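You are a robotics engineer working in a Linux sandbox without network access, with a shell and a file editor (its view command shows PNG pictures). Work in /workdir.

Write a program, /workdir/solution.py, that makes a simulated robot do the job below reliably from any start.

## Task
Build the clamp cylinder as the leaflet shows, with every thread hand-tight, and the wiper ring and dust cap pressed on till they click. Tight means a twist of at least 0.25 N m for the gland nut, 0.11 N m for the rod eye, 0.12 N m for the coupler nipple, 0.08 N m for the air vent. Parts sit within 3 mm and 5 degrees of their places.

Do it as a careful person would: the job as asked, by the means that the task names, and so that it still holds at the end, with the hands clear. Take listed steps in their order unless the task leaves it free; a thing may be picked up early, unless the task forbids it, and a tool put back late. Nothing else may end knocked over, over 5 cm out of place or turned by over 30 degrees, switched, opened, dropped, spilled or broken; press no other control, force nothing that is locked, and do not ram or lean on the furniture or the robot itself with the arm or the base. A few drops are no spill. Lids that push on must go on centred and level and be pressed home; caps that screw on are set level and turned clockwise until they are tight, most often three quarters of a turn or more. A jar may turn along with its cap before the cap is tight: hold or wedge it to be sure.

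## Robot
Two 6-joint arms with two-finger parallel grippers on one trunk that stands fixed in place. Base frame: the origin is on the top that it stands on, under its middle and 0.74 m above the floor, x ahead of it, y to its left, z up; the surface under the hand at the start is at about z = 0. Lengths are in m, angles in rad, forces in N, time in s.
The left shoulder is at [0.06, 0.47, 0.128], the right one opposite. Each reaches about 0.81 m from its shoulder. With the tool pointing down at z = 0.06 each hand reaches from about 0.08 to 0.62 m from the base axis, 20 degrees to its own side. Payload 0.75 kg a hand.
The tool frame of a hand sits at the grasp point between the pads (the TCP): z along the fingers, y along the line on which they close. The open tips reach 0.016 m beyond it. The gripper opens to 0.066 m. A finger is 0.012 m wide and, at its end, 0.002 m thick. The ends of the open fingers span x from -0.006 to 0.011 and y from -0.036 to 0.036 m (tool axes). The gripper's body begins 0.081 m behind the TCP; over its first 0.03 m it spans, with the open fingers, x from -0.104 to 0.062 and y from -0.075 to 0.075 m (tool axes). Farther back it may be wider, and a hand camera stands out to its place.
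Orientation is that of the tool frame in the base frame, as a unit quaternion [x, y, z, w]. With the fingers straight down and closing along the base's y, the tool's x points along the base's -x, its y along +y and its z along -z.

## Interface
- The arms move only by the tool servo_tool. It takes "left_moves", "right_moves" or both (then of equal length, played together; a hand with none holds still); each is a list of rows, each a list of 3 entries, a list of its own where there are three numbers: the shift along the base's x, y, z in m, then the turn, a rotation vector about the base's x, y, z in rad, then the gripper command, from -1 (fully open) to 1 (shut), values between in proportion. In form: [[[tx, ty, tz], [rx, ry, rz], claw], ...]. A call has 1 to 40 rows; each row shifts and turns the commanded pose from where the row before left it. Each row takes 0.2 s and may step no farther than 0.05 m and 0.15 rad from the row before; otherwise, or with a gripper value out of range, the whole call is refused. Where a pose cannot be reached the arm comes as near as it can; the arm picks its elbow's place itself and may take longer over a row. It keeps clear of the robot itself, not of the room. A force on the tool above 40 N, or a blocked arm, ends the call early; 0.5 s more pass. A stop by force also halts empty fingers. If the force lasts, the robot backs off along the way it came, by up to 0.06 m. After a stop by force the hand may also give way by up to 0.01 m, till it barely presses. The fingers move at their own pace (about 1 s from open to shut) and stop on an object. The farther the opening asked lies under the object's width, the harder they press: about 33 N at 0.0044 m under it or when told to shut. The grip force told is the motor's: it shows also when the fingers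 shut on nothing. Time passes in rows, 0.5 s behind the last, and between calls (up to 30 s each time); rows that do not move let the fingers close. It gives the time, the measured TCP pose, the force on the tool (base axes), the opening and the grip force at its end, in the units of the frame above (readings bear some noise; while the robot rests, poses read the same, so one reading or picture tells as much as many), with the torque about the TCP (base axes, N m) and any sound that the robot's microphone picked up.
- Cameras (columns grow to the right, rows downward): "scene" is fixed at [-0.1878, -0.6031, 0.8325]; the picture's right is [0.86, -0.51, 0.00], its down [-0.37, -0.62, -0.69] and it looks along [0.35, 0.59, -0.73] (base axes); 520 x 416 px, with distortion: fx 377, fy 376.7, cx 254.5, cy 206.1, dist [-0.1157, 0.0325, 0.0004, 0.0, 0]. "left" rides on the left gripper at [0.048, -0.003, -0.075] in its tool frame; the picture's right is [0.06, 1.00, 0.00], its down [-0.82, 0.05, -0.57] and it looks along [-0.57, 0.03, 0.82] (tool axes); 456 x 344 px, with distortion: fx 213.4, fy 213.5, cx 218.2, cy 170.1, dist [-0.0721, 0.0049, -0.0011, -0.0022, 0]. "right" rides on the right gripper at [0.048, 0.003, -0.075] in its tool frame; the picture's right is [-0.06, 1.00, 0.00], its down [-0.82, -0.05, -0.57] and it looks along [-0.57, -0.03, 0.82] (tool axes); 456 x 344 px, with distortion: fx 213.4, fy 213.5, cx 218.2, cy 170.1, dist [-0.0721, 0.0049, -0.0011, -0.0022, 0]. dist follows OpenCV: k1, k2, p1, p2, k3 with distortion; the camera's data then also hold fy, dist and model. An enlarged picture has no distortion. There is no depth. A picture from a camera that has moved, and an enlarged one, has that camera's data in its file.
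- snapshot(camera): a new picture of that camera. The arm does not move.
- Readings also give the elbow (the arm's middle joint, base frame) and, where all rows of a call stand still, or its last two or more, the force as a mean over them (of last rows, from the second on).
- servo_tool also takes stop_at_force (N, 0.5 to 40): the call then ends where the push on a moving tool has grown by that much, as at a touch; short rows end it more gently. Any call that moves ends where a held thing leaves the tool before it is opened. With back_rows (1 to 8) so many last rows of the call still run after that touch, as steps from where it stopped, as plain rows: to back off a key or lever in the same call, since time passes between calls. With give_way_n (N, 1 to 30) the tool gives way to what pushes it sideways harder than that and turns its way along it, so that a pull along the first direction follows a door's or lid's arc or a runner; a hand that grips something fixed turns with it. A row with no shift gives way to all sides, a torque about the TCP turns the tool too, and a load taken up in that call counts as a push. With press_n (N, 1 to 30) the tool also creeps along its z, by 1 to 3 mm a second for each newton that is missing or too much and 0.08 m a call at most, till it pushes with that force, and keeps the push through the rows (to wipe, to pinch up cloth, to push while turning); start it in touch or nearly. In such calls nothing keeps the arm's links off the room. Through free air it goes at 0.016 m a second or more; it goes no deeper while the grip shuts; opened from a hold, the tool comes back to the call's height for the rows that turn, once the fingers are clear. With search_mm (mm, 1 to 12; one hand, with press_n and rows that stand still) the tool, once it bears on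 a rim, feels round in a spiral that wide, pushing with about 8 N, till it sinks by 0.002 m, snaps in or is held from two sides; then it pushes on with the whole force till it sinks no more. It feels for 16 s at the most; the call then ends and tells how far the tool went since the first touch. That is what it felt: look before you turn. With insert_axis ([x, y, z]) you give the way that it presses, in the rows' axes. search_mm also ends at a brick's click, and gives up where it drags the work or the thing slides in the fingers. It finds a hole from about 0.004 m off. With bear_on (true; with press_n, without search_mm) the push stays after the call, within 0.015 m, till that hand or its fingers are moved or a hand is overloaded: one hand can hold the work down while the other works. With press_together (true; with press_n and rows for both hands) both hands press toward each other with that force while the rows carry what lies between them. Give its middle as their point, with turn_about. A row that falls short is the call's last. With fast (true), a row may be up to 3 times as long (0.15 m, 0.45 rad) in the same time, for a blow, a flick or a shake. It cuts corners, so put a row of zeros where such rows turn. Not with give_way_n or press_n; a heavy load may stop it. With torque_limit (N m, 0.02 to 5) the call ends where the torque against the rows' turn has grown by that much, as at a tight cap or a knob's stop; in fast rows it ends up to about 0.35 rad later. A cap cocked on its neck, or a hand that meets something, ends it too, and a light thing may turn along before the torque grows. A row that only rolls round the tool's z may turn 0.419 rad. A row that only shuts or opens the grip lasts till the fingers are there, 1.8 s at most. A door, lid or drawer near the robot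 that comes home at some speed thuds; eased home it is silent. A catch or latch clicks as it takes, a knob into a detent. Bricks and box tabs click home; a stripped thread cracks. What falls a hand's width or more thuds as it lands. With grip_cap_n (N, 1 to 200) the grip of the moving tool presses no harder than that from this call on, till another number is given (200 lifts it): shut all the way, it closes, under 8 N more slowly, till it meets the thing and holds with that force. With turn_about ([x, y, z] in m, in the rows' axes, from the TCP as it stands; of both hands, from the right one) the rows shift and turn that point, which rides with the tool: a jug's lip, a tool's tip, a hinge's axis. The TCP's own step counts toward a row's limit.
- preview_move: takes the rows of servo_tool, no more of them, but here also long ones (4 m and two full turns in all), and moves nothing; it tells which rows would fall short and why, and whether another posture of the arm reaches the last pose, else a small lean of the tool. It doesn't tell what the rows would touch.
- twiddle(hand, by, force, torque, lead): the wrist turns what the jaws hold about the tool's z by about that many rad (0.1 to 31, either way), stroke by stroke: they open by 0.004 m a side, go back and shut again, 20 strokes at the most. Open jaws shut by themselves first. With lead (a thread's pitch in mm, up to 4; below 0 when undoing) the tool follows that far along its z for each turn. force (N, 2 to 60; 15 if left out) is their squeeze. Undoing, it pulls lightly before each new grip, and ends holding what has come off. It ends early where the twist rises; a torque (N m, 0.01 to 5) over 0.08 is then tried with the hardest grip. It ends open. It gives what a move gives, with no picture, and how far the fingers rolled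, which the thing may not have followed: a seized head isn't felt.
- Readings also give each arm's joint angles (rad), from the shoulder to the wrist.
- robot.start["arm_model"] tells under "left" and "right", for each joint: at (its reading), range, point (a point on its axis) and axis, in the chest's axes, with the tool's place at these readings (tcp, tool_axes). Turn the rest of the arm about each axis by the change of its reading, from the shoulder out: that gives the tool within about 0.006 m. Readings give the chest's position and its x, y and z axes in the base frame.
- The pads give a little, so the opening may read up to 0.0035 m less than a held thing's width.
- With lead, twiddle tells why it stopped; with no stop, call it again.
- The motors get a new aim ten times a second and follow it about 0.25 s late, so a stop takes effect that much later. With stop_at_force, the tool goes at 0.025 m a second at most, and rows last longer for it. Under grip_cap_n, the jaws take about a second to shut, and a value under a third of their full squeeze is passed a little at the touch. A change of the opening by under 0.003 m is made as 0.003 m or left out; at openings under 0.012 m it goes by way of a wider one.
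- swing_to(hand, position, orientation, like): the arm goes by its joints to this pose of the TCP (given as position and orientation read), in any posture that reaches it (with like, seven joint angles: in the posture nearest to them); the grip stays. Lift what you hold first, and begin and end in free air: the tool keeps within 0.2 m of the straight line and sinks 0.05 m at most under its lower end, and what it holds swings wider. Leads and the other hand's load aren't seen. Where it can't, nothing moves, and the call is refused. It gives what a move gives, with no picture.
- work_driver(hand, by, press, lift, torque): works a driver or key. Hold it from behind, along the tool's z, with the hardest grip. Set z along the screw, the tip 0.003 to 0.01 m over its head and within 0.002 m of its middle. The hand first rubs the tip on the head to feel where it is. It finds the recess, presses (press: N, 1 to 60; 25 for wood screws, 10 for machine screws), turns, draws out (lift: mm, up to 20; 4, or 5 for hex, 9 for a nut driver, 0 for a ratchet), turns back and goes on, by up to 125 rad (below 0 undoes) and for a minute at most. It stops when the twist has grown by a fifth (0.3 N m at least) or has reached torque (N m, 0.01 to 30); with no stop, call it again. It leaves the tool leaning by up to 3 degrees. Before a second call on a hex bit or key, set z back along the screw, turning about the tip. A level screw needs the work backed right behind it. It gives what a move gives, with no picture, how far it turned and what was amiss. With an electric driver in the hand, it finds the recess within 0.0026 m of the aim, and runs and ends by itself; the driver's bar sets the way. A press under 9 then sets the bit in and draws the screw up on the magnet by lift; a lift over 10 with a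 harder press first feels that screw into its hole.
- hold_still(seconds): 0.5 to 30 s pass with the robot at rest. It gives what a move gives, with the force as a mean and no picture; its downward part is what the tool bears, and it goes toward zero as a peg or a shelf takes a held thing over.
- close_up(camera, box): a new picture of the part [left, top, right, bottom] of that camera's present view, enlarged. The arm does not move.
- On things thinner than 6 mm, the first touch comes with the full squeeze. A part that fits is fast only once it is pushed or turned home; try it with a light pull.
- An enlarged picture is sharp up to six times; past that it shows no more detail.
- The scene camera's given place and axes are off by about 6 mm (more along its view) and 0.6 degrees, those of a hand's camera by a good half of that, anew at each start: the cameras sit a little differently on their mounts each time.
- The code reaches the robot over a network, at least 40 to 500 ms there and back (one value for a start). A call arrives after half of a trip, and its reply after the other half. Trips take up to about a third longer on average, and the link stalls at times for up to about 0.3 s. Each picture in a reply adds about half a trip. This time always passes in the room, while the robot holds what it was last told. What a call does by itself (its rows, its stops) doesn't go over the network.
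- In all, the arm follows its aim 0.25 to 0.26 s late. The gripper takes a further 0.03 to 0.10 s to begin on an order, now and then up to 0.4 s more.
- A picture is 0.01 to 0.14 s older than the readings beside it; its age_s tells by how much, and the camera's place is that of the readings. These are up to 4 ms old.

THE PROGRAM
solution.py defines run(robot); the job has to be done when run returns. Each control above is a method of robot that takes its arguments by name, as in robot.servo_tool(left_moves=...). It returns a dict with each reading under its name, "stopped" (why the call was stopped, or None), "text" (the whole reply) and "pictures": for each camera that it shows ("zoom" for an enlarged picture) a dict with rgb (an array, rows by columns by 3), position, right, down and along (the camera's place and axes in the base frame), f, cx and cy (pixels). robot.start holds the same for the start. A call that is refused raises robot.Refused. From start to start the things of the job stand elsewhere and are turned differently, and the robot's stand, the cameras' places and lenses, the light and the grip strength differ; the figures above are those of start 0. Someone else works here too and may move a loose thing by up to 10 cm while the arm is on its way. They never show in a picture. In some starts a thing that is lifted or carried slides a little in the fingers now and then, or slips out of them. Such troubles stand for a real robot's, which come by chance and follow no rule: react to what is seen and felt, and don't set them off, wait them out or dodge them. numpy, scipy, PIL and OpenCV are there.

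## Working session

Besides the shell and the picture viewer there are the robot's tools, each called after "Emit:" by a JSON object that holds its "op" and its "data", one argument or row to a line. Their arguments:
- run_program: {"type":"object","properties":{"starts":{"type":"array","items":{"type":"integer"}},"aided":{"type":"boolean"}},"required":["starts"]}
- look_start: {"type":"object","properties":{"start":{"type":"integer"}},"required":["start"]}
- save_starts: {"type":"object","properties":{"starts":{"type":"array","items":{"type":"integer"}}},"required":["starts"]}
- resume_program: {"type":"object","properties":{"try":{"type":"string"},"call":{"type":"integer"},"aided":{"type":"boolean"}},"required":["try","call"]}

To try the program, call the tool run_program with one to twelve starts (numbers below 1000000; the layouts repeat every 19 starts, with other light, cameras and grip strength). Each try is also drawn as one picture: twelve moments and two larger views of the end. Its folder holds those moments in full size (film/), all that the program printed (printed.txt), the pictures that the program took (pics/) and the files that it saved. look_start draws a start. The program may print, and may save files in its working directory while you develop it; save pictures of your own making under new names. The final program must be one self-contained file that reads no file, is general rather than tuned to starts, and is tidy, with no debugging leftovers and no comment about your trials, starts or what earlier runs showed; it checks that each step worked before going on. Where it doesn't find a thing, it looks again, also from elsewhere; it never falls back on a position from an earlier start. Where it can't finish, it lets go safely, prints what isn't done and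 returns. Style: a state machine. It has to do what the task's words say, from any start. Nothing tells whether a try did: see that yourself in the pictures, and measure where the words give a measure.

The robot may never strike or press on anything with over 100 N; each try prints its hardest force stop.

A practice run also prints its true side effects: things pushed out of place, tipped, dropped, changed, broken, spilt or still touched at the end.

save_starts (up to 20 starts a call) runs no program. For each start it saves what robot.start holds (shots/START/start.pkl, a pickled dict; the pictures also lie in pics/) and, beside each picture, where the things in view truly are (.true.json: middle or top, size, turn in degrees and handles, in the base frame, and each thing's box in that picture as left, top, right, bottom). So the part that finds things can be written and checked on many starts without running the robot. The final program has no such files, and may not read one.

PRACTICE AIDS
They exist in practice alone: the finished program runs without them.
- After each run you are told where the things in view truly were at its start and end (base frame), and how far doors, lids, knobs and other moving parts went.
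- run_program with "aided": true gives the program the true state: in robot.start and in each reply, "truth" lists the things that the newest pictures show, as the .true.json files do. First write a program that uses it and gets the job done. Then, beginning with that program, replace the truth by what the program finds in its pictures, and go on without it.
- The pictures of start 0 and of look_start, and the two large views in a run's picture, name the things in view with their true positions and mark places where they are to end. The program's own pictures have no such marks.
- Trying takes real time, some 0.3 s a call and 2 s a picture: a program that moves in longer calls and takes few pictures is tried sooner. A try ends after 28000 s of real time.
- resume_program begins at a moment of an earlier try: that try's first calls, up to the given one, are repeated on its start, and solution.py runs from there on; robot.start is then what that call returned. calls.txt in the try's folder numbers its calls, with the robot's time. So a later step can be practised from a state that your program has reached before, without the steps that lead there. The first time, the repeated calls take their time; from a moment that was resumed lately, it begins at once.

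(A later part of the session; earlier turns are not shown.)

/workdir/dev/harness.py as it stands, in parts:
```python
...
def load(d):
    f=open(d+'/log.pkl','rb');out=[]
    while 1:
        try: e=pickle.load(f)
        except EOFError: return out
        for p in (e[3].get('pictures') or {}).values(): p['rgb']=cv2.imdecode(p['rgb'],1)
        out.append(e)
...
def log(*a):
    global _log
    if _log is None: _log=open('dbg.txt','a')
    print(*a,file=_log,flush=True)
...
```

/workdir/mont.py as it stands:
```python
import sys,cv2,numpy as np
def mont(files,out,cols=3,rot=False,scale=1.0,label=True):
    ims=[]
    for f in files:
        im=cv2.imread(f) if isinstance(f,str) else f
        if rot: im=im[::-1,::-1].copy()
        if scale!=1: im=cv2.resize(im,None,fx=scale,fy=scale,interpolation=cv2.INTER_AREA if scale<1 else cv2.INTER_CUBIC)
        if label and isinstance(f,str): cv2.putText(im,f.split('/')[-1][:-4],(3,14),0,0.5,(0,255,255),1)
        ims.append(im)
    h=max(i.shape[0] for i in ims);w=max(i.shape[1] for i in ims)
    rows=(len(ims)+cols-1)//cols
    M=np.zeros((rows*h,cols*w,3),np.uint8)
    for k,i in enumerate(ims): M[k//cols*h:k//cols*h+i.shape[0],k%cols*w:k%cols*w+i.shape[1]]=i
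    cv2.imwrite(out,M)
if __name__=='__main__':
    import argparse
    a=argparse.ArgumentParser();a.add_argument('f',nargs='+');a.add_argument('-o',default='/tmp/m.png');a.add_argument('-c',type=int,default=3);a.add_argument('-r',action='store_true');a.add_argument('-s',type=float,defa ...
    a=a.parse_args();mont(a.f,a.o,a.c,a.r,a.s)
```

```bash
cd /workdir; cat src/65_world.py; ls; ls dev; ls -d */086* 2>/dev/null
```

```text
# ---------------------------------------------------------------- the table and all on it

# How high, and how near to its shoulder, the hand may go on its way across the table.
LEVELS = [(height, 1) for height in (0, 0.07, 0.1, 0.13, 0.16, 0.19, 0.23, 0.3)] + [(0.3, 0.36), (1, 1)]


class World:
    """Knows where things are, looks for them, and moves the arms among them."""

    def __init__(self, robot):
        self.link = Link(robot)
        self.arms = [Arm(self.link, side) for side in ("left", "right")]
        self.base, self.holder = Thing("cylinder body", "grey"), Thing("fitting holder", "wood")
        self.parts = parts_in_order()
        self.things = [self.base, self.holder] + self.parts
        self.fixed = [(TRUNK, np.eye(4))] + [
            (ARM_FOOT, frame(arm.shoulder * [1, 1, 0])) for arm in self.arms]
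        self.leaflet = []       # its body, once it is found
        self.sightings, self.working = [], None

    def bodies(self, without=()):
        """All that is known to stand about, the arms and what they hold left out."""
        return self.fixed + self.leaflet + [thing.body for thing in self.things if thing.pose is not None
                                            and thing not in without and thing.parent not in self.arms]

    def near(self, view, thing, pose):
        """The bodies that may hide a thing at some pose from a view."""
        load = self.load(view.arm)
        found = [load.body] if load not in (None, thing) else []
        sight = np.linspace(carry(pose, thing.centre), view.pose[:3, 3], 15)
        for body in self.bodies([thing, self.holder] if self.floor(thing, pose) else [thing]):
            if clearance(sight, [body], 1.0) < thing.size.max() / 2 + 15 * MM:
                found.append(body)
        return found

    def lost(self):
        return [thing for thing in self.things if thing.spot is thing.parent is None]

    def astray(self, thing):
        """Whether a thing is a short part that was lost at some time, and so may have fallen anywhere."""
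        return thing in self.parts and thing.last_seen is not None and not thing.slender

    def floor(self, thing, pose):
        """The height of what bears a thing at some pose: the table or the holder."""
        if not self.astray(thing) or thing.leans(pose) or not self.holder.spot:
            return 0.0
        below = np.r_[carry(pose, thing.centre)[:2], HOLDER_TOP / 2]
        return HOLDER_TOP * (gaps(below, [self.holder.body]) < 0)

    # looking

    def snapshot(self, arm):
        return View(self.link.call("snapshot", camera=arm.side)["pictures"][arm.side], arm)

    def close_up(self, arm, points, margin):
        """An enlarged view of some points and a margin around them."""
        lens = arm.lens
        seen = carry(inverse(arm.tool @ arm.mount), points)
        slopes = seen[:, :2] / np.maximum(seen[:, 2:], 0.02)
        slopes = slopes * (1 + lens["dist"][0] * np.minimum((slopes ** 2).sum(1, keepdims=True), 2))
        pixels = slopes * lens["f"] + [lens["cx"], lens["cy"]]
        size = np.array(np.shape(lens["rgb"])[1::-1])
        span = np.ptp(pixels, axis=0) + 2 * margin * lens["f"] / max(seen[:, 2].mean(), 0.02)
        half = size / 2 * np.clip((span / size).max(), 1 / 6, 0.95)
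        middle = np.clip((pixels.min(0) + pixels.max(0)) / 2, half, size - half)
        corners = [int(round(value)) for value in np.r_[middle - half, middle + half]]
        return View(self.link.call("close_up", camera=arm.side, box=corners)["pictures"]["zoom"], arm)

    def spread(self, arm):
        """How far a resting thing may seem to be from level and from the table."""
        count = len({tuple(s.q) for s in self.sightings if s.arm is arm})
        height, tilt = (1 * MM, 0.01) if count > 4 else (8 * MM, 0.05)
        return [5 * MM, 5 * MM, height, tilt, tilt, 0.15]

    def note(self, thing, fit):
        """Takes in a fit of a thing on the table."""
        pose = raised(thing.levelled(fit.pose), self.floor(thing, fit.pose))
        doubt = 4 * MM + 5 * self.spread(fit.view.arm)[2]
        if thing.spot is None or thing.leans(pose) or thing.leans(thing.pose) \
                or norm((pose - thing.pose)[:3, 3]) > doubt or norm(difference(pose, thing.pose)[3:]) > 0.3:
            thing.put_at(pose)
            thing.trust = 0.0
        thing.trust = max(thing.trust, fit.quality)
        thing.spot.times_seen += 1
        if fit.score > 0.3 and not thing.leans(pose):
            self.sightings.append(Sighting(fit, thing.spot))

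    def inspect(self, arm):
        """Takes a picture, follows the known things in it and looks for the lost ones."""
        view = self.snapshot(arm)
        table = cv2.morphologyEx((view.tint("table") > 0.7).astype(np.uint8), cv2.MORPH_OPEN,
                                 np.ones((7, 7), np.uint8))
        if not table.any():
            return view
        todo = cv2.fillConvexPoly(0 * table, cv2.convexHull(cv2.findNonZero(table)), 1) > 0
        held = [thing.body for thing in self.things if thing.parent is arm]
        robot = view.fingers() + held + self.fixed + arm.bodies(view.q)[3:]
        todo &= ~grown(view.cover(robot), 5) & ~grown(view.cover(self.leaflet), 2)
        if self.holder.spot and any(self.astray(part) and part.trust <= SURE for part in self.parts):
            table |= view.cover([self.holder.body])
        noted = []
        for tint in TINTS:
            queue = blobs(todo & (view.tint(tint) > 0.5))
            while queue:
                pixels = queue.pop(0)
                mask = np.zeros_like(todo)
                mask[pixels[:, 1], pixels[:, 0]] = True
                if table[grown(mask, 7) & ~grown(mask, 3)].mean() < 0.3 \
                        or np.percentile(view.tint(tint)[mask], 80) < 0.9:
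                    continue
                thing, fit = self.identify(view, tint, pixels, noted)
                if thing:
                    noted.append(thing)
                    self.note(thing, fit)
                    todo &= ~grown(view.cover([(thing.shape, fit.pose)]), 2)
                    queue += blobs(mask & todo)
        calibrate(self.arms, self.sightings, 5)
        return view

    def identify(self, view, tint, pixels, noted):
        """Which thing a patch of some tint shows, and its fit."""
        centre, reach = pixels.mean(0), np.ptp(pixels, axis=0).max() / 3 + 3
        spread, likely = self.spread(view.arm), []
        if unit(view.rays(centre))[2] > -0.6:
            return None, None
        for thing in self.things:
            if thing.tint == tint and thing not in noted and thing.parent is None:
                area = view.cover([(thing.shape, next(thing.ways_to_rest(view, centre)))]).sum()
                if (0.15 if thing.clarity[0] < 0.7 else 0.3) < len(pixels) / max(area, 1) < 3:
                    likely.append(thing)
        for thing in likely:
            if thing.trust > SURE:
                shift = view.on_level(centre, thing.middle[2]) - thing.middle
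                if norm(shift) < 5 * spread[2] + thing.size.max() / 2:
                    fit = match(view, thing, [frame(shift) @ thing.pose, thing.pose], reach, spread,
                                self.near(view, thing, thing.pose))
                    if fit and fit.quality > 0.62:
                        return thing, fit
        if all(thing.trust > SURE for thing in likely):
            return None, None
        wide = any(thing.slender and thing.may_lean and thing.trust <= SURE for thing in likely)
        close = self.close_up(view.arm, view.on_level(pixels, 0.02), (100 if wide else 15) * MM)
        best, least = (None, None), 0.7
        for thing, floor in itertools.product(likely, (0, HOLDER_TOP)):
            guesses = [pose for pose in thing.ways_to_rest(view, centre, floor)
                       if self.floor(thing, pose) == floor]
            fit = guesses and match(close, thing, guesses, reach * close.f / view.f, spread,
                                    self.near(close, thing, guesses[0]))
            if fit and self.floor(thing, fit.pose) == floor:
                unhidden = len(close.outline(thing.shape, fit.pose)[0])
                fit.quality *= min(1, fit.count / max(100, 0.8 * unhidden)) ** 0.5
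                if self.astray(thing) and self.base.spot:       # it cannot lie within the body
                    sunk = -clearance(carry(fit.pose, thing.points), [self.base.body])
                    fit.quality -= 100 * max(0, sunk - 2 * MM)
                if fit.quality > least:
                    best, least = (thing, fit), fit.quality
        thing, fit = best
        if thing and thing.spot:    # only a better fit shows that a thing is somewhere else
            there = norm(carry(fit.pose, thing.centre) - thing.middle) < 0.06
            if fit.quality <= (min(thing.trust, SURE) if there else thing.trust):
                return None, None
        return best

    def measure(self, arm, thing):
        """Takes a close look at a thing on the table; tells whether it is still there."""
        view = self.close_up(arm, carry(thing.pose, thing.points), 8 * MM)
        guesses = [thing.pose @ twist for twist in thing.twists]
        fit = match(view, thing, guesses, 6 * MM / view.pixel_size(thing.middle), self.spread(arm),
                    self.near(view, thing, thing.pose), [thing.pose])
        if fit is None or fit.quality < 0.55:
            return False
        self.note(thing, fit)
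        calibrate(self.arms, self.sightings)
        return True

    def measure_held(self, arm, part):
        """Finds how a part sits in the fingers, where it may have slid; tells whether it shows clearly."""
        view = self.close_up(arm, carry(part.pose, part.points), 10 * MM)
        depths = np.arange(-4, max(12, part.size[2] / MM / 3), 4)
        slides = sorted(grid((0, 4, -4), depths, (0, 0.3, -0.3, 0.6, -0.6)),
                        key=lambda slide: norm(slide * [1, 1 / len(depths), 25]))
        guesses = [view.tool @ frame([x * MM, 0, TIP + z * MM], rot(Y * turn)) @ frame(-Z * TIP)
                   @ part.local @ twist for x, z, turn in slides for twist in part.twists]
        fit = best_fit(view, part.shape, guesses, [2 * MM, MM, 2 * MM, 0.03, 0.1, 0.1],
                       self.near(view, part, part.pose), 0.6 + 0.015 * len(depths), view.tool[:3, :3])
        if fit.score > 0.25:
            part.local = inverse(view.tool) @ fit.pose
        return fit.score > 0.38

    def measure_mounted(self, arm, part):
        """Finds a part near its seat, else on its way or cocked on a rim; tells whether it shows."""
        yaw, clarity, above = heading(part.local[:3, 0]), part.clarity.min(), part.entry + 5 * MM
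        turns = sorted(np.arange(-PI, PI, PI / 24), key=abs)[:48 // part.flats if part.flats else 1]
        low = grid(np.r_[min(part.local[2, 3], above), np.arange(part.seat, above, 4 * MM)], [0], [0])
        high = np.vstack([grid(np.r_[part.rims - 5 * MM, part.rims], np.arange(6) * PI / 3, [0.33]),
                          grid(np.arange(above, part.rims[0], 4 * MM), [0], [0])])
        for ways, slack, enough, least in (
                (low, 1, 0.65, 0.55 * clarity),
                (high, 1, 0.8, 0.76 * clarity) if part.sinks else (high, 5, 1.2, 0.43)):
            guesses = [self.base.pose @ frame(part.port + Z * height, rot(rot(Z * side) @ X * tilt))
                       @ spin(yaw + turn) for turn in turns for height, side, tilt in ways]
            view = self.close_up(arm, np.vstack([carry(pose, part.points) for pose in guesses]), 8 * MM)
            spread = [slack * MM, slack * MM, 3 * MM, 0.02 * slack, 0.02 * slack, 0.2]
            fit = best_fit(view, part.shape, guesses, spread, self.near(view, part, part.pose), enough)
            if fit.score > least and fit.tinged(part.tint) > 0.3:
                part.local = inverse(self.base.pose) @ fit.pose
                return True
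        return False

    def locate_leaflet(self, views):
        """Finds the leaflet as the patch of its size where no view shows the table."""
        xs, ys = np.arange(-0.1, 0.9, 4 * MM), np.arange(-0.75, 0.75, 4 * MM)
        cells = grid(xs, ys, [0.0])
        bare, shown = np.zeros(len(cells)), np.zeros(len(cells), bool)
        for view in views:
            pixels = view.project(cells)
            inside = view.contains(pixels) & (unit(view.pose[:3, 3] - cells)[:, 2] > 0.4)
            u, v = pixels[inside].round().astype(int).T
            bare[inside] += view.tint("table")[v, u] > 0.7
            shown[inside] |= ~grown(view.cover(view.fingers()), 5)[v, u]
        bare = np.minimum(bare / 2, 1).reshape(len(xs), -1).astype(np.float32)
        offsets, best = square(0.26, 65), (-np.inf, None)
        for yaw in np.radians(np.arange(-130, -49, 2)):
            x, y = (offsets @ rot(Z * yaw)[:2, :2]).T
            foot = (abs(x) < 0.21) & (abs(y) < 0.096)
            rim = (abs(x) < 0.24) & (abs(y + 0.05) < 0.076) & ~foot
            kernel = (rim / rim.sum() - 4 * foot / foot.sum()).reshape(131, 131)
            merit = cv2.filter2D(bare, -1, kernel.astype(np.float32), borderType=cv2.BORDER_CONSTANT)
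            if merit.max() > best[0]:
                best = merit.max(), frame(cells[merit.argmax()], rot(Z * yaw))
        self.leaflet = [(SHAPES["leaflet"], best[1])]

    def survey(self):
        """Looks over the whole table with both hands, which also calibrates them."""
        for arm in self.arms:
            arm.follow(arm.paced([arm.q, arm.aloft(arm.q[0], 0.28), arm.aloft(0, 0.25)], FAST))
        cells, views = self.table_cells(), []
        for arm in self.arms:
            wanted = np.where(cells[:, 1] * np.sign(arm.shoulder[1]) > -0.1, 1, 0.15)
            tour = list(itertools.islice(self.outlooks(arm, cells, wanted), 9))
            while tour:
                self.go(arm, tour.pop(np.argmin([abs(q - arm.q).max() for q in tour])))
                views.append(self.inspect(arm))
        calibrate(self.arms, self.sightings, 5)
        self.locate_leaflet(views)

    def find(self, thing):
        """Looks for a lost or doubtful thing, first around where it was last seen, then everywhere."""
        cells = self.table_cells()
        last = thing.middle if thing.spot else np.zeros(3) if thing.last_seen is None else thing.last_seen
        nearby = np.exp(-(norm((cells - last)[:, :2], axis=1) / 0.15) ** 2)
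        for wanted, count in ((nearby, 3), (np.ones(len(cells)), 9)):
            for arm in sorted(self.arms, key=lambda arm: norm(arm.shoulder - last)):
                for q in itertools.islice(self.outlooks(arm, cells, wanted), count):
                    self.go(arm, q)
                    self.inspect(arm)
                    if thing.trust > SURE:
                        return True
                thing.may_lean = thing in self.parts and thing.last_seen is not None
        return thing.pose is not None

    def table_cells(self):
        cells = grid(np.arange(-0.06, 0.54, 0.03), np.arange(-0.57, 0.58, 0.03), [0.005])
        return cells[~hidden(cells, Z, [(shape, pose) for shape, pose in self.fixed[1:]])]

    def outlooks(self, arm, cells, wanted):
        """High postures, each chosen to show much of what the earlier ones did not."""
        view = View(arm.lens, arm)
        free, options, chosen = ~grown(view.cover(view.fingers()), 15), [], []
        screens, inward = self.bodies(), -np.sign(arm.shoulder[1])
        for waist, radius, yaw, tilt in grid(np.radians(np.arange(-15, 80, 15)), (0.2, 0.28, 0.36, 0.44),
                                             np.radians(np.arange(-150, 151, 30)), (-0.35, 0, 0.3)):
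            view.q = arm.aloft(waist * inward, radius, yaw, tilt)
            if view.q is None or arm.room(view.q, PALM_SKIN, [WALLS]) < 0.02 \
                    or clearance(carry(view.tool, PALM_SKIN), self.fixed, 0.06) < 0.05:
                continue
            pixels, eye = view.project(cells), view.pose[:3, 3]
            shown = view.contains(pixels, 25) & (unit(eye - cells)[:, 2] > 0.75)
            shown[shown] = free[tuple(pixels[shown, ::-1].astype(int).T)]
            options.append((view.q, eye, shown))
        while options:
            q = chosen[-1] if chosen else arm.q
            merits = [(wanted[shown] ** 2).sum() / (1 + 0.1 * abs(option - q).max())
                      * (1 + 0.4 * min([1.5] + [abs(option - old)[3:].max() for old in chosen]))
                      for option, _, shown in options]
            q, eye, shown = options.pop(np.argmax(merits))
            shown[shown] = ~hidden(cells[shown], eye, screens)
            wanted = np.where(shown, 0.4 * wanted, wanted)
            chosen.append(q)
            yield q

    # moving

    def load(self, arm):
        return next((thing for thing in self.things if thing.parent is arm), None)

    def obstacles(self, arm, without=()):
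        others = [body for other in self.arms if other is not arm for body in other.bodies(other.q)]
        return self.bodies(without) + others + [WALLS]

    def room(self, arm, q, obstacles):
        """How much room the arm and its load have at a posture, up to 3 cm."""
        points, load = hand_skin(arm.gap), self.load(arm)
        if load:
            points = np.vstack([points, carry(load.local, load.points)])
        floor = max([0] + [thing.size.max() for thing in self.lost()])
        if not self.leaflet or self.base.pose is None:
            floor = 0.265
        return min(arm.room(q, points, obstacles), carry(arm.tool_at(q), points)[:, 2].min() - floor)

    def detours(self, arm, start, goal):
        """The corners of ways between two postures that swerve, and may turn the hand halfway."""
        middle = arm.tool_at((start + goal) / 2)
        for distance, bearing in grid((0.07, 0.14), np.arange(6) * PI / 3):
            via = arm.solve(frame(rot(Z * bearing) @ X * distance) @ middle)
            if via is not None:
                yield [start, np.r_[via[:5], (start[5] + goal[5]) / 2], goal]
                if abs(goal[5] - start[5]) > 1:
                    yield [start, np.r_[via[:5], start[5]], np.r_[via[:5], goal[5]], goal]

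    def route(self, arm, goal):
        """Joint vectors that lead to a goal with room to spare, by a short way; with a load, by a low one."""
        obstacles, load, options = self.obstacles(arm), self.load(arm), {}
        room = remembering(lambda q: self.room(arm, q, obstacles))
        place = remembering(lambda q: arm.tool_at(q)[:3, 3])

        def up_to(way, height, radius):
            there = [place(q)[2] > height and norm((place(q) - arm.shoulder)[:2]) < radius for q in way]
            return way[:1 + np.argmax(there + [True])]

        def length(path):
            risks = [10 * place(q)[2] if load else 1 for q in path]
            steps = abs(np.diff(path, axis=0) * [2, 2, 2, 1, 1, 0.3]).max(1)
            return steps @ np.convolve(risks, [0.5, 0.5], "valid")

        ways = [arm.rising(q, 0.32, 0.26, room) for q in (arm.q, goal)]
        ends, best = min(room(way[0]) for way in ways), (np.inf, None)
        for height, radius in LEVELS:
            up, down = (up_to(way, height, radius) for way in ways)
            if (len(up), len(down), 0) not in options:
                detours = self.detours(arm, up[-1], down[-1]) if load and height < 0.2 else []
                for count, corners in enumerate([[up[-1], down[-1]], *detours]):
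                    options[len(up), len(down), count] = length(up + corners + down[::-1]), up, corners, down
        for cost, up, corners, down in sorted(options.values(), key=lambda option: option[0]):
            if cost >= best[0]:
                break
            across = [q for a, b in zip(corners, corners[1:])
                      for q in np.linspace(a, b, 3 + int(abs(b - a) @ [25, 25, 25, 10, 10, 6]))[1:]]
            least = min(2 * MM, ends - 1.5 * MM)
            needed = max(least, 0.03 - (best[0] - cost) / 150)
            if all(room(q) > least for q in up + down) \
                    and all(room(q) > needed for q in corners[1:] + across[::4] + across):
                cost += 150 * (0.03 - min(map(room, across)))
                cost += 1000 * max(0, min(8 * MM, ends) - min(map(room, up + across + down)))
                best = min(best, (cost, up + across[:-1] + down[::-1]), key=lambda option: option[0])
        if best[1] is None:
            raise Trouble("no free way for the arm")
        return best[1]

    def go(self, arm, goal):
        """Moves through free air to a posture, once the other arm is out of the way."""
        if self.working not in (None, arm):
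            self.park(self.working)
        self.working = arm
        for _ in range(3):
            stop = arm.follow(arm.paced(self.route(arm, goal), FAST))
            if stop:
                raise Trouble(stop)
            if norm(difference(arm.tool, arm.tool_at(goal)) * [1, 1, 1, .2, .2, .2]) < 0.025:
                return
        raise Trouble(f"the {arm.side} arm did not get there")

    def reach(self, arm, pose):
        q = arm.solve(pose, 0.03)
        if q is None:
            raise Trouble(f"out of the {arm.side} arm's reach")
        self.go(arm, q)

    def park(self, arm):
        self.go(arm, arm.aloft(0, 0.25))
build.py
dev
mont.py
pics
runs
shots
solution.py
src
start0
__pycache__
collect.py
drive.py
ed.py
exp.py
fake.py
final_055.py
final_068.py
final_073.py
final_076.py
final_082.py
fitdata.py
fsum.py
harness.py
kin.py
lab.py
plan_survey.py
r33.sh
rep.py
rep2.py
rep3.py
rep4.py
rep5.py
rep6.py
replay.py
shapefit.py
shapes.py
sol.py
src_076
src_082
src_before_C
summ.py
t1.py
t10.py
t11.py
t12.py
t13.py
t2.py
t20.py
t21.py
t22.py
t23.py
t24.py
t25.py
t26.py
t27.py
t28.py
t3.py
t30.py
t31.py
t32.py
t33.py
t34.py
t35.py
t36.py
t37.py
t38.py
t39.py
t4.py
t40.py
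t5.py
t50.py
t51.py
t52.py
t53.py
t54.py
t55.py
t56.py
t57.py
t57b.py
t58.py
t6.py
t7.py
t8.py
t9.py
vis.py
wrapper.py
wrapper_fumble.py
wrapper_fumble_low.py
wrapper_holder.py
xlib.py
runs/086_start4012
runs/086_start4015
runs/086_start4016
runs/086_start4020
runs/086_start4023
runs/086_start4029
```

```bash
cd /workdir/runs/086_start4029; ls; sed -n 1,400p dbg.txt | cut -c1-220 | grep -n "insert" | head; sed -n 125,175p calls.txt | cut -c1-200
```

```text
calls.txt
ck_0074_choose_rod.pkl
ck_0083_stop_over_rod.pkl
ck_0087_choose_rod.pkl
ck_0098_stop_over_rod.pkl
ck_0102_choose_rod.pkl
ck_0114_stop_over_rod.pkl
ck_0125_choose_rod.pkl
ck_0135_approach_rod.pkl
ck_0154_fasten_rod.pkl
ck_0256_choose_rod.pkl
dbg.txt
film
film.png
fits.pkl
log.pkl
pics
printed.txt
solution.py
v_0006_gland_nut.png
v_0007_stop_tube.png
v_0007_wiper_ring.png
v_0008_stop_tube.png
v_0008_wiper_ring.png
v_0010_guide_bush.png
v_0014_gland_nut.png
v_0015_stop_tube.png
v_0015_wiper_ring.png
v_0016_return_spring.png
v_0017_rod_seal.png
v_0021_gland_nut.png
v_0022_gland_nut.png
v_0022_stop_tube.png
v_0022_wiper_ring.png
v_0023_stop_tube.png
v_0023_wiper_ring.png
v_0024_wiper_ring.png
v_0025_wiper_ring.png
v_0029_gland_nut.png
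v_0029_stop_tube.png
v_0029_wiper_ring.png
v_0030_gland_nut.png
v_0030_stop_tube.png
v_0031_wiper_ring.png
v_0032_wiper_ring.png
v_0033_wiper_ring.png
v_0036_stop_tube.png
v_0036_wiper_ring.png
v_0037_stop_tube.png
v_0037_wiper_ring.png
v_0039_wiper_ring.png
v_0042_stop_tube.png
v_0042_wiper_ring.png
v_0043_stop_tube.png
v_0043_wiper_ring.png
v_0046_gland_nut.png
v_0046_stop_tube.png
v_0046_wiper_ring.png
v_0047_stop_tube.png
v_0047_wiper_ring.png
v_0052_stop_tube.png
v_0052_wiper_ring.png
v_0053_dust_cap.png
v_0058_stop_tube.png
v_0058_wiper_ring.png
v_0077_piston_rod.png
v_0083_held_piston_rod.png
v_0090_stop_tube.png
v_0090_wiper_ring.png
v_0092_piston_rod.png
v_0098_held_piston_rod.png
v_0105_gland_nut.png
v_0105_stop_tube.png
v_0105_wiper_ring.png
v_0107_piston_rod.png
v_0114_held_piston_rod.png
v_0116_held_piston_rod.png
v_0125_piston_rod.png
v_0128_piston_rod.png
v_0135_held_piston_rod.png
v_0137_held_piston_rod.png
v_0138_cylinder_body.png
v_0158_cylinder_body.png
v_0160_mounted_piston_rod.png
v_0167_cylinder_body.png
v_0169_mounted_piston_rod.png
v_0175_cylinder_body.png
v_0177_mounted_piston_rod.png
v_0184_cylinder_body.png
v_0186_mounted_piston_rod.png
v_0195_cylinder_body.png
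v_0197_mounted_piston_rod.png
v_0210_cylinder_body.png
v_0212_mounted_piston_rod.png
v_0218_cylinder_body.png
v_0220_mounted_piston_rod.png
v_0227_cylinder_body.png
v_0229_mounted_piston_rod.png
v_0237_cylinder_body.png
v_0239_mounted_piston_rod.png
v_0253_cylinder_body.png
v_0255_mounted_piston_rod.png
224:== insert piston rod call 138 t270 [ 424.2 -171.7  122.4] tilt 0.7
125 241.3 s close_up
126 247.0 s servo_tool
127 252.6 s servo_tool
128 252.9 s close_up
129 255.8 s servo_tool
130 257.1 s servo_tool
131 258.1 s servo_tool
132 259.4 s servo_tool
133 261.6 s servo_tool
134 263.2 s servo_tool
135 263.6 s close_up
136 269.6 s servo_tool
137 269.9 s close_up
138 271.1 s close_up
139 273.4 s servo_tool
140 274.4 s servo_tool
141 275.5 s servo_tool
142 276.6 s servo_tool
143 277.6 s servo_tool
144 278.6 s servo_tool
145 279.7 s servo_tool
146 280.7 s servo_tool
147 281.8 s servo_tool
148 283.2 s servo_tool
149 284.3 s servo_tool
150 285.3 s servo_tool
151 302.8 s servo_tool
152 304.5 s servo_tool
153 306.3 s servo_tool
154 308.0 s servo_tool
155 309.2 s servo_tool
156 311.5 s servo_tool
157 314.2 s servo_tool
158 314.6 s close_up
159 315.8 s close_up
160 316.6 s close_up
161 319.4 s servo_tool
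162 320.5 s servo_tool
163 321.5 s servo_tool
164 322.8 s servo_tool
165 324.2 s servo_tool
166 326.3 s servo_tool
167 326.6 s close_up
168 327.9 s close_up
169 328.7 s close_up
170 331.7 s servo_tool
171 332.9 s servo_tool
172 334.2 s servo_tool
173 335.6 s servo_tool
174 337.7 s servo_tool
175 338.0 s close_up
```

```bash
cd /workdir; cat dev/drive.py dev/wrapper.py dev/ed.py
```

```text
"""dev wrapper: logs, checkpoints"""
import sol,pickle,glob,traceback,time
from sol import *
from harness import *
import harness
STATES='survey choose pick set_down insert fasten press screw regrip let_go check recover stop align tamp stop_over put_back approach'.split()
class Halt(Exception): pass
CFG={'stop':None}
def instrument():
    spy(sol)
    F0=sol.Fit
    for nm in('measure_held','measure_mounted'):
        def mk(nm,m0):
            def m(w,arm,part,*a,**k):
                fits=[]
                class F(F0):
                    def __init__(s,view,shape,guess,spread,others=(),*a,**k): F0.__init__(s,view,shape,guess,spread,others,*a,**k);s.o=others;fits.append(s)
                sol.Fit=F;old=part.local
                try: r=m0(w,arm,part,*a,**k)
                finally: sol.Fit=F0
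                n=w.link.robot.n
                log('  ',n,nm[8:].upper(),part,bool(r>.25),'e',sorted([round(float(f.score),2) for f in fits])[::-1][:4],'n',[f.count for f in fits][:2],mm(part.local[:3,3]),'axis',mm(part.local[:3,2]),'change',mm(difference(part.local,old)),'of',len(fits))
                if fits: shot(fits[-1].view,[part.body],f"{n:04d} {nm[8:]} {part}",fits[-1].o)
                return r
            return m
        setattr(sol.World,nm,mk(nm,getattr(sol.World,nm)))
    for nm in STATES:
        if not hasattr(sol.Job,nm): continue
        def mk(nm,m0):
            def m(job):
                w=job.world;p=job.todo[0] if job.todo and nm=="choose" else job.part
                log(f"== {nm} {p} call {w.link.robot.n} t{w.link.last['time']:.0f}",'' if p is None or p.pose is None else f'{mm(p.pose[:3,3])} tilt {np.degrees(angle_between(p.pose[:3,2],Z)):.1f}')
                if nm in('choose','approach','fasten','stop_over') or CFG.get('all'):
                    r=w.link.robot;w.link.robot=None;pickle.dump((r.n,job,nm),open(f"ck_{r.n:04d}_{nm}_{p.name.split()[-1] if p else ''}.pkl",'wb'));w.link.robot=r
                if CFG['stop'] and CFG['stop'](job,nm): raise Halt
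                t=time.process_time()
                try: r=m0(job)
                except Trouble as e: log('!! TROUBLE',nm,e);raise
                if nm=='choose' and job.grasp and job.todo: g=job.grasp;log(f'   plan {g.arm.side} yaw {g.yaw:.2f} lean {g.lean} turn {g.turn:.1f} ease {g.ease:.2f} gap {mm(g.gap)} mounts {job.mounts} cpu {time.process_time()-t:.1f}')
                return r
            m.__name__=nm
            return m
        setattr(sol.Job,nm,mk(nm,getattr(sol.Job,nm)))
    s0=sol.Arm.settle
    def st(a,G,*x,**k):
        n=a.link.robot.n;m=difference(a.tool,G);r=s0(a,G,*x,**k);log('     settled',r,mm(m),'->',mm(difference(a.tool,G)),'in',a.link.robot.n-n);return r
    sol.Arm.settle=st
    l0=sol.Job.lower
    def lo(j,h,*a,**k):
        r=l0(j,h,*a,**k);b=j.world.base;log('     lower to',mm(h),r,mm((inverse(b.pose)@j.part.pose)[:3,3]-j.part.port));return r
    sol.Job.lower=lo
def undo_test():
    t0=sol.Job.tighten;done=set()
    def t(j,options):
        r=t0(j,options);a=j.arm
        if r and j.part.name not in done:
            done.add(j.part.name);q0=a.q[5];T=[]
            while a.q[5]>q0-.16 and len(T)<30:
                a.roll(-.0125,.1,**options);T.append(f'{a.twist:.2f}@{(a.q[5]-q0)*1e3:.0f}')
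            log('UNDO',j.part,' '.join(T));a.roll(.08,.05,**options);r=t0(j,options)
        return r
    sol.Job.tighten=t
def job_for(robot,ck=None):
    if ck is None: return Job(Logged(robot)),None
    run,n=ck.split('/')
    n,job,nm=pickle.load(open(sorted(glob.glob(f'/workdir/runs/{run}*/ck_{int(n):04d}*.pkl'))[0],'rb'))
    w=job.world;w.link.robot=Logged(robot);w.link.robot.n=n;w.link.last.update(robot.start)
    for p,new in zip(w.things,[Thing('cylinder body','grey'),Thing('fitting holder','wood')]+parts_in_order()):
        p.__dict__.update({k:v for k,v in new.__dict__.items() if k not in('spot','parent','local','last_seen','trust')})
    for k,v in dict(levels=[],efforts=0,gap=0.).items(): job.__dict__.setdefault(k,v)
    for t in w.things: t.shape=SHAPES[t.name]
    upgrade(job)
    return job,getattr(job,nm)
def drive(robot,ck=None,stop=None,then=None,pre=None):
    instrument();CFG['stop']=stop
    job,state=job_for(robot,ck)
    if pre: state=pre(job) or state
    if state: job.state=state
    try: job.run()
    except Halt:
        CFG['stop']=None
        if then: then(job)
    return job
def fumble(robot,p=.5,only=None,most=3,skip=True):
    """stress test: let go of the load part-way through carries"""
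    rng=np.random.default_rng(int(abs(robot.start['left_position'][0]*1e4+robot.start['right_ft_force'][0]*77+robot.start['pictures']['left']['f']*1e3)))
    g0=sol.World.go;f0=sol.Arm.follow;S={'w':None,'n':{}}
    def go(w,arm,goal):
        S['w']=w
        try: return g0(w,arm,goal)
        finally: S['w']=None
    def follow(arm,path,**o):
        w=S['w'];part=w and w.load(arm)
        if part and len(path)>6 and S['n'].get(part.name,0)<most and (only is None or part.name in only) and rng.random()<p*len(path)/20:
            S['n'][part.name]=S['n'].get(part.name,0)+1
            k=int(rng.integers(0,min(len(path)-3,34)));c0=arm.link.call;wide=float(np.clip(1-2*(arm.gap+12*MM)/OPEN,-1,1))
            def call(control,**a):
                for row in a[arm.side+'_moves'][k:]: row[2]=wide
                return c0(control,**a)
            at=carry(arm.tool_at(path[k])@part.local,part.centre)
            log('FUMBLE',part,'row',k,'of',len(path),mm(at),'rel',mm(carry(inverse(w.base.pose),at)))
            arm.link.call=call
            try: f0(arm,path[:k+4],**o)
            finally: del arm.link.call
            arm.set_gap(0);S['job'].efforts=0;return 'fumbled'
        return f0(arm,path,**o)
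    sol.World.go=go;sol.Arm.follow=follow
    c0=sol.Job.choose;s0=sol.Job.stop
    def choose(job): S['job']=job;return c0(job)
    def stop(job):
        r=s0(job)
        if skip and job.todo:
            p=job.todo.pop(0);log('SKIPPED',p);print('SKIPPED',p);job.efforts=0
            if p.pose is None: p.put_at(frame([0,0,-1]))
            if p.name in('piston rod','gland nut'): job.todo.clear()
            if p.name=='coupler nipple': job.todo.pop(0)
            return job.choose
    sol.Job.choose=choose;sol.Job.stop=stop
def upgrade(job):
    w=job.world
    if isinstance(w.leaflet,np.ndarray): w.leaflet=[(SHAPES['leaflet'],w.leaflet)]
    if 'part' not in job.__dict__ and job.todo: job.part=job.todo[0]
    job.planner.__dict__.setdefault('carried',[])
    if job.grasp: job.grasp.__dict__.setdefault('off',0.)
def fumble_low(robot):
    """stress test: let go of the load while it is being lowered past the first rim"""
    rng=np.random.default_rng(int(abs(robot.start['left_position'][0]*1e4+robot.start['pictures']['left']['f']*1e3)))
    fumble(robot,0);S={'job':None,'at':{}};i0=sol.Job.insert;l0=sol.Arm.line
    def insert(job):
        S['job']=job
        try: return i0(job)
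        finally: S['job']=None
    def line(arm,*a,**k):
        r=l0(arm,*a,**k);j=S['job']
        if j and not r:
            p=j.part;at=S['at'].setdefault(p.name,p.rims[0]+6*MM-rng.random()*min(40*MM,p.rims[0]-p.entry+4*MM))
            if j.height<at:
                S['at'][p.name]=-1;told=rng.random()<.7
                arm.set_gap(min(arm.gap+8*MM,OPEN));arm.lift(min(max(0,p.size[2]-p.waist+p.depth+2*MM),8*MM));arm.set_gap(0)
                log('FUMBLE',p,'row 0 rel',mm([j.height,arm.gap]),told);return 'fumbled' if told else None
        return r
    sol.Job.insert=insert;sol.Arm.line=line

sol.Spot.times_seen=2
def onto_holder(robot,edge=False):
    """stress test: drop each part on the holder after its first pick"""
    rng=np.random.default_rng(int(abs(robot.start['left_position'][0]*1e4+robot.start['pictures']['left']['f']*1e3)))
    fumble(robot,0);done={'piston rod'};p0=sol.Job.pick
    def pick(j):
        r=p0(j);w,a,p=j.world,j.arm,j.part
        if p.name in done: return r
        at=rng.uniform(-1,1,3)*[40*MM,16*MM,0]
        if edge: k=int(rng.random()<.6);at[k]=np.sign(at[k])*([55*MM,26*MM][k]+rng.uniform(0,.2)*p.size.max())
        cell=carry(w.holder.pose,at);turn=j.grasp.turn;j.grasp.turn=0.;opts=[]
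        for yaw in YAWS:
            t=j.planner.laying(j.grasp,p.local,cell,yaw);t=raised(t,26*MM-carry(t@p.local,p.points)[:,2].min())
            opts.append((j.planner.ease(a,t,(0,.02,.05),j.grasp.width+16*MM,j.planner.obstacles([p])),yaw,t))
        e,yaw,t=max(opts,key=lambda o:o[0]);j.grasp.turn=turn
        if e<-.6: return r
        done.add(p.name);w.reach(a,raised(t,25*MM));j.descend(t,(12*MM,2*MM));a.set_gap(j.grasp.width+16*MM)
        log('FUMBLE',p,'row 0 rel',mm(at));print('onto holder:',p);a.lift(60*MM);a.set_gap(0);j.efforts=0;raise Trouble('fumbled')
    sol.Job.pick=pick
import sys; sys.path.insert(0,'/workdir/dev')
from drive import *
def run(robot): drive(robot)
import os
def sub(f,a,b,n=1):
    f=[os.path.join('/workdir/src',x) for x in os.listdir('/workdir/src') if x.startswith(str(f))][0]
    s=open(f).read();assert s.count(a)>=1,(f,a);open(f,'w').write(s.replace(a,b,n))
def span(f,a,b,new):
    """replace from a up to (not including) b"""
    f=[os.path.join('/workdir/src',x) for x in os.listdir('/workdir/src') if x.startswith(str(f))][0]
    s=open(f).read();i=s.index(a);j=s.index(b,i+1) if b else len(s);open(f,'w').write(s[:i]+new+s[j:])
```

```bash
cd /workdir/runs/086_start4029; sed -n 205,250p dbg.txt | cut -c1-260; cd /workdir/dev; python3 - <<'E'
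import pickle
L=pickle.load(open('/workdir/runs/086_start4029/log.pkl','rb'))
print(type(L),len(L)); 
print(L[0] if isinstance(L,list) else L.keys())
E
cat harness.py | head -60
```

```text
   zoom 125 piston rod q1.01 e0.70 n274 [109.7  25.   79.5] [-0.2 -0.6 -0.2 -8.  -5.6 -1.5]
== choose piston rod call 125 t241 [110.1  24.5   0. ] tilt 0.0
   plan right yaw 1.57 lean 0 turn 0.0 ease 0.95 gap 37.4 mounts True cpu 0.1
== pick piston rod call 125 t241 [110.1  24.5   0. ] tilt 0.0
   126 t247 servo l 20  [313.2 470.7 312.1] F 4 -0 3 Tz -0.09 roll -0.002 gap 33.6 0   
   127 t253 servo r 22  [106.8  30.2 183.3] F 1 11 2 Tz 0.04 roll -0.065 gap 37.1 0   
   zoom 128 piston rod q1.07 e0.65 n270 [109.1  27.8  80.1] [-1.6  3.1  0.4 -2.4  7.1  0.2]
   129 t256 servo r 8  [106.3  30.5 128.3] F -0 4 2 Tz -0.07 roll -0.103 gap 37.1 0   
   130 t257 servo r 2  [106.8  30.1 118.5] F 1 1 1 Tz -0.08 roll -0.108 gap 37.1 0   
   131 t258 servo r 1  [107.3  30.  107.6] F -1 -10 -1 Tz -0.04 roll -0.108 gap 37.1 0   
     settled True [-0.7 -0.9  9.  13.   0.9  2.6] -> [-0.2 -1.2 -1.8 -8.   0.9  2.8] in 1
   132 t259 servo r 2 {'grip_cap_n': 200} [107.8  30.6 107.5] F -1 -1 0 Tz -0.05 roll -0.108 gap 17.4 28   
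   133 t262 servo r 7  [107.6  28.3 137.9] F -0 -4 -8 Tz -0.01 roll -0.106 gap 17.4 28   
   134 t263 servo r 4  [107.6  28.9 147.5] F 0 -5 -7 Tz -0.02 roll -0.106 gap 17.4 28   
   135 HELD piston rod True e [0.61, 0.6, 0.59, 0.57] n [143, 146] [ -0.6   1.5 102.9] axis [  28.8  -12.1 -999.5] change [ -1.8   1.3  -1.1 -10.5 -20.3  -3. ] of 17
== approach piston rod call 135 t263 [107.9  23.1  41.3] tilt 1.0
   136 t270 servo r 17  [ 423.9 -168.4  228.1] F 10 8 -0 Tz 0.01 roll -0.063 gap 17.4 28   
   137 HELD piston rod True e [0.66, 0.53, 0.52, 0.52] n [143, 146] [ -2.9   1.3 102.1] axis [  23.8   -2.9 -999.7] change [-2.3 -0.2 -0.9  9.1  5.   2.3] of 17
   zoom 138 cylinder body q1.08 e0.75 n355 [ 423.7 -160.7   56.2] [ 0.   1.3 -0.2 -2.3  9.2  3. ]
== insert piston rod call 138 t270 [ 424.2 -171.7  122.4] tilt 0.7
   139 t273 servo r 3  [ 417.9 -168.3  221. ] F 10 9 -1 Tz 0.07 roll -0.056 gap 17.4 28   
     lower to 116.0 True [  0.8   0.6 115.3]
   140 t274 servo r 1  [ 416.4 -168.   221.2] F 10 8 -1 Tz -0.02 roll -0.056 gap 17.4 28   
   141 t276 servo r 1  [ 416.6 -168.2  221.8] F 8 8 -1 Tz -0.06 roll -0.058 gap 17.4 28   
   142 t277 servo r 1  [ 418.5 -169.2  221.8] F 7 6 -2 Tz -0.07 roll -0.061 gap 17.4 28   
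   143 t278 servo r 1  [ 417.9 -170.4  222. ] F 2 2 -4 Tz -0.04 roll -0.061 gap 17.4 28   
   144 t279 servo r 1  [ 417.9 -170.4  222. ] F 1 0 -5 Tz -0.05 roll -0.063 gap 17.4 28   
   145 t280 servo r 1  [ 418.  -170.6  222. ] F -2 -2 -6 Tz -0.01 roll -0.063 gap 17.4 28   
   146 t281 servo r 1  [ 418.  -170.5  222. ] F 1 -0 -4 Tz 0.07 roll -0.061 gap 17.4 28   
   147 t282 servo r 1  [ 417.7 -170.3  222. ] F -4 -3 -8 Tz 0.08 roll -0.059 gap 17.4 29   
     settled True [-0.1  1.5 -0.7 -4.9  0.4 -0.9] -> [-0.3 -0.4  0.3 -1.4 -0.9 -1.4] in 8
   148 t283 servo r 3  [ 418.2 -169.4  216.2] F 9 7 2 Tz 0.06 roll -0.059 gap 17.4 28   
   149 t284 servo r 1  [ 418.  -169.5  216.3] F 8 6 3 Tz -0.07 roll -0.059 gap 17.4 28   
   150 t285 servo r 1  [ 417.9 -169.6  216.2] F -3 -2 -4 Tz -0.07 roll -0.059 gap 17.4 28   
     lower to 107.0 False [  1.1  -0.1 110.5]
   151 t303 servo r 6 {'press_n': 10, 'search_mm': 4} [ 422.1 -163.5  212.4] F -4 -5 5 Tz -0.01 roll -0.054 gap 17.4 28  the right tool went since the first touch: [0.0027, 0.0047, -0.0035] {'the right tool went since the first touch': [0.0027, 0.0047, -0.0035
   152 t304 servo r 8 {'stop_at_force': 1} [ 423.1 -162.8  212.4] F 5 5 5 Tz -0.02 roll -0.054 gap 17.4 29 stopped in row 4 (right hand): the force on the tool changed by as much as was asked; the commanded pose now lies on the row's line, as far along as the 
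   153 t306 servo r 5  [ 420.  -167.1  212.8] F 8 6 14 Tz 0.09 roll -0.061 gap 17.4 28   
   154 t308 servo r 4  [ 418.1 -170.7  212.2] F 3 3 19 Tz 0.03 roll -0.061 gap 17.4 28   
     lower to 25.0 False [  1.9  -1.5 106.5]
== fasten piston rod call 154 t308 [ 420.3 -171.1  106.5] tilt 1.7
== let_go piston rod call 154 t308 [ 420.3 -171.1  106.5] tilt 1.7
   155 t309 servo r 2  [ 416.  -172.3  197.4] F -2 -2 7 Tz -0.04 roll -0.061 gap 26.4 0   
   156 t312 servo r 7  [ 414.6 -173.6  225.2] F -8 -7 -6 Tz 0.01 roll -0.061 gap 26.4 0   
== check piston rod call 156 t312 [ 418.1 -172.   106.5] tilt 1.7
   157 t314 servo r 9  [ 421.7 -167.4  248.2] F 9 8 4 Tz 0.04 roll -0.052 gap 26.4 0   
<class 'tuple'> 4
"""dev only: logs calls and pictures"""
import pickle,numpy as np,cv2,time
np.set_printoptions(precision=4,suppress=True,linewidth=200)
class Logged:
    def __init__(s,robot):
        s._r=robot;s.start=robot.start;s.Refused=robot.Refused;s.f=open('log.pkl','wb');s.n=0;s.put('start',{},robot.start)
    def put(s,name,a,r):
        r=dict(r)
        if r.get('pictures'):
            r['pictures']={k:dict(p,rgb=cv2.imencode('.png',np.asarray(p['rgb']))[1]) for k,p in r['pictures'].items()}
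        pickle.dump((s.n,name,a,r),s.f);s.f.flush()
    def __getattr__(s,name):
        def f(**a):
            r=getattr(s._r,name)(**a);s.n+=1;s.put(name,a,r);return r
        return f
def load(d):
    f=open(d+'/log.pkl','rb');out=[]
    while 1:
        try: e=pickle.load(f)
        except EOFError: return out
        for p in (e[3].get('pictures') or {}).values(): p['rgb']=cv2.imdecode(p['rgb'],1)
        out.append(e)
def spy_match(sol):
    m0=sol.match
    def m(view,thing,guesses,*a):
        f=m0(view,thing,guesses,*a)
        if view.f>220: print('   zoom',view.arm.link.robot.n,thing.name,'-' if f is None else f'q{f.quality:.2f} e{f.score:.2f} n{f.count} {sol.carry(f.pose,thing.centre).round(3)}')
        return f
    sol.match=m
def save(w,name,extra=None):
    r=w.link.robot;w.link.robot=None;pickle.dump((r.n,w,extra),open(f'ck_{name}_{r.n}.pkl','wb'));w.link.robot=r
def restore(robot,path):
    import glob
    n,w,extra=pickle.load(open(glob.glob('/workdir/runs/'+path+'*.pkl')[0],'rb'));w.link.robot=Logged(robot);w.link.robot.n=n;w.link.last.update(robot.start);return w
_log=None
def log(*a):
    global _log
    if _log is None: _log=open('dbg.txt','a')
    print(*a,file=_log,flush=True)
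def _nm(sh):
    import sol
    for k,v in sol.SHAPES.items():
        if len(v)==len(sh) and all(abs(a.centre-b.centre).max()<2e-3 and abs(a.radius-b.radius)<2e-3 for a,b in zip(v,sh)): return k
def mm(x): return (np.asarray(x)*1e3).round(1)
def shot(view,bodies,name,others=(),sc=1):
    with open('fits.pkl','ab') as f: pickle.dump(dict(name=name,jpg=cv2.imencode('.jpg',view.rgb,[1,97])[1],f=view.f,middle=view.middle,tool=view.tool,cam=view.pose,gap=view.gap,table=view.arm.table_colour,pose=bodies[0][1],others=[(_nm(sh),P) for sh,P in others]),f)
    im=cv2.resize(view.rgb[:,:,::-1].copy(),None,fx=sc,fy=sc)
    for sh,P in bodies:
        for u in view.outline(sh,P,others)[1]: cv2.circle(im,tuple(np.round(((u+.5)*sc-.5)*16).astype(int)),16,(0,255,0),-1,cv2.LINE_AA,4)
    cv2.putText(im,name,(4,14),0,.5,(255,255,0),1);cv2.imwrite(f'v_{name.replace(" ","_")}.png',im)
def spy(sol,draw=True):
    m0=sol.match
    def m(view,thing,guesses,reach,spread,others,*a,**k):
        guesses=list(guesses);f=m0(view,thing,guesses,reach,spread,others,*a,**k)
        if view.f>220:
            n=view.arm.link.robot.n
            log('   zoom',n,thing.name,'-' if f is None else f'q{f.quality:.2f} e{f.score:.2f} n{f.count} {mm(sol.carry(f.pose,thing.centre))}',mm(sol.difference(f.pose,guesses[0])) if f and len(guesses)==1 else '')
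            if draw and len(guesses)==1: shot(view,[(thing.shape,f.pose if f else guesses[0])],f'{n:04d} {thing.name}',others)
        return f
    sol.match=mTraceback (most recent call last):
  File "<stdin>", line 4, in <module>
AttributeError: 'tuple' object has no attribute 'keys'
```

```bash
cd /workdir/runs; python3 /workdir/mont.py 086_start4029/v_0135_held_piston_rod.png 086_start4029/v_0137_held_piston_rod.png 086_start4029/v_0138_cylinder_body.png 086_start4029/v_0158_cylinder_body.png 086_start4029/v_0160_mounted_piston_rod.png 086_start4029/v_0169_mounted_piston_rod.png -c 3 -s 1 -o /tmp/x.png
```

```text
(no output)
```

View /tmp/x.png

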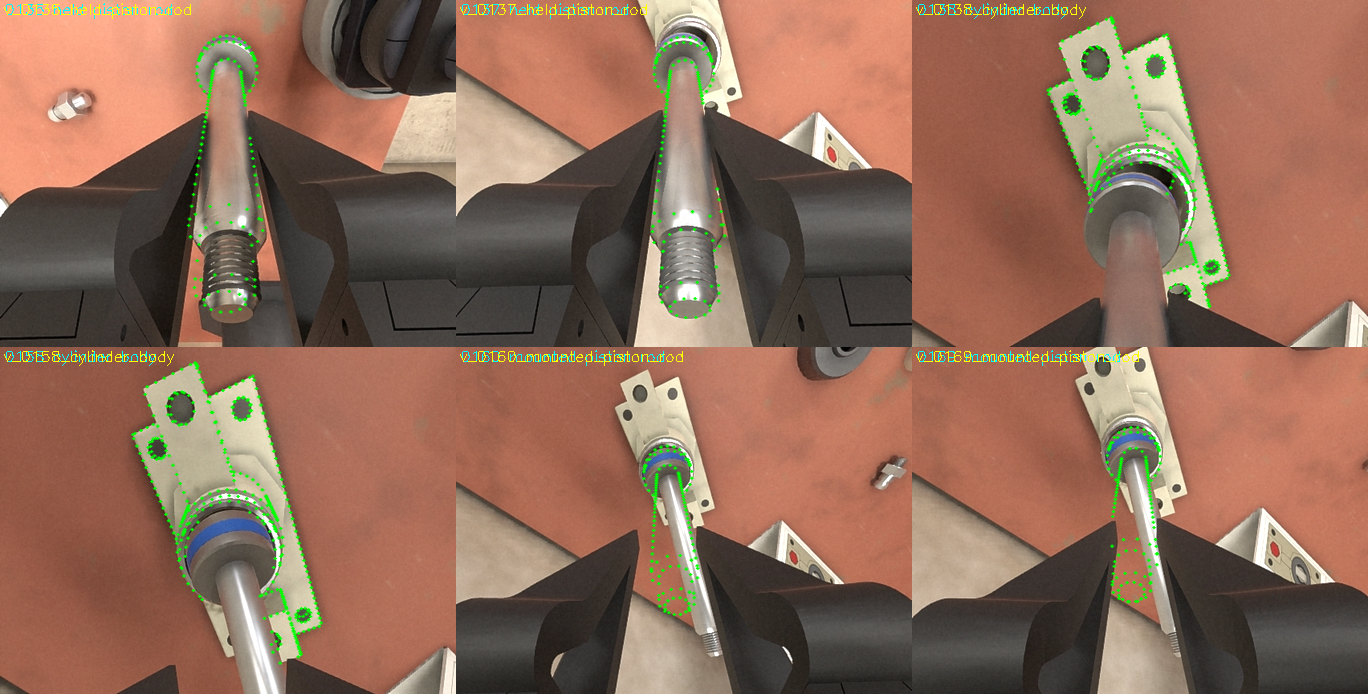

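```bash
cd /workdir/runs; for d in 0[6-8]*; do [ -f $d/dbg.txt ] && awk -v d=$d '/^== /{st=$2; p=$3" "$4} st=="insert" && p=="piston rod" && /lower to/{s=s" | "$3" "$4" "$NF} st=="insert" && p=="piston rod" && /search_mm/{s=s" SEARCH"} END{if(s)print d,s}' $d/dbg.txt; done | awk '{n++} /SEARCH|False/{print} END{print n}' | cut -c1-260
```

```text
060_start116  | 116.0 True 116.1] | 107.0 False 108.4] | 25.0 True ]
072_start3001  | 116.0 True 116.1] | 107.0 False 108.3]
082_start4019  | 116.0 True 110.6] | 107.0 False 111.2] SEARCH | 25.0 True ]
085_start4022  | 116.0 True 110.9] | 107.0 True 107.2] | 25.0 False 26.5]
086_start4023  | 116.0 True 114.8] | 107.0 False 109.6] | 25.0 True 24.8]
086_start4029  | 116.0 True 115.3] | 107.0 False 110.5] SEARCH | 25.0 False 106.5]
63
```

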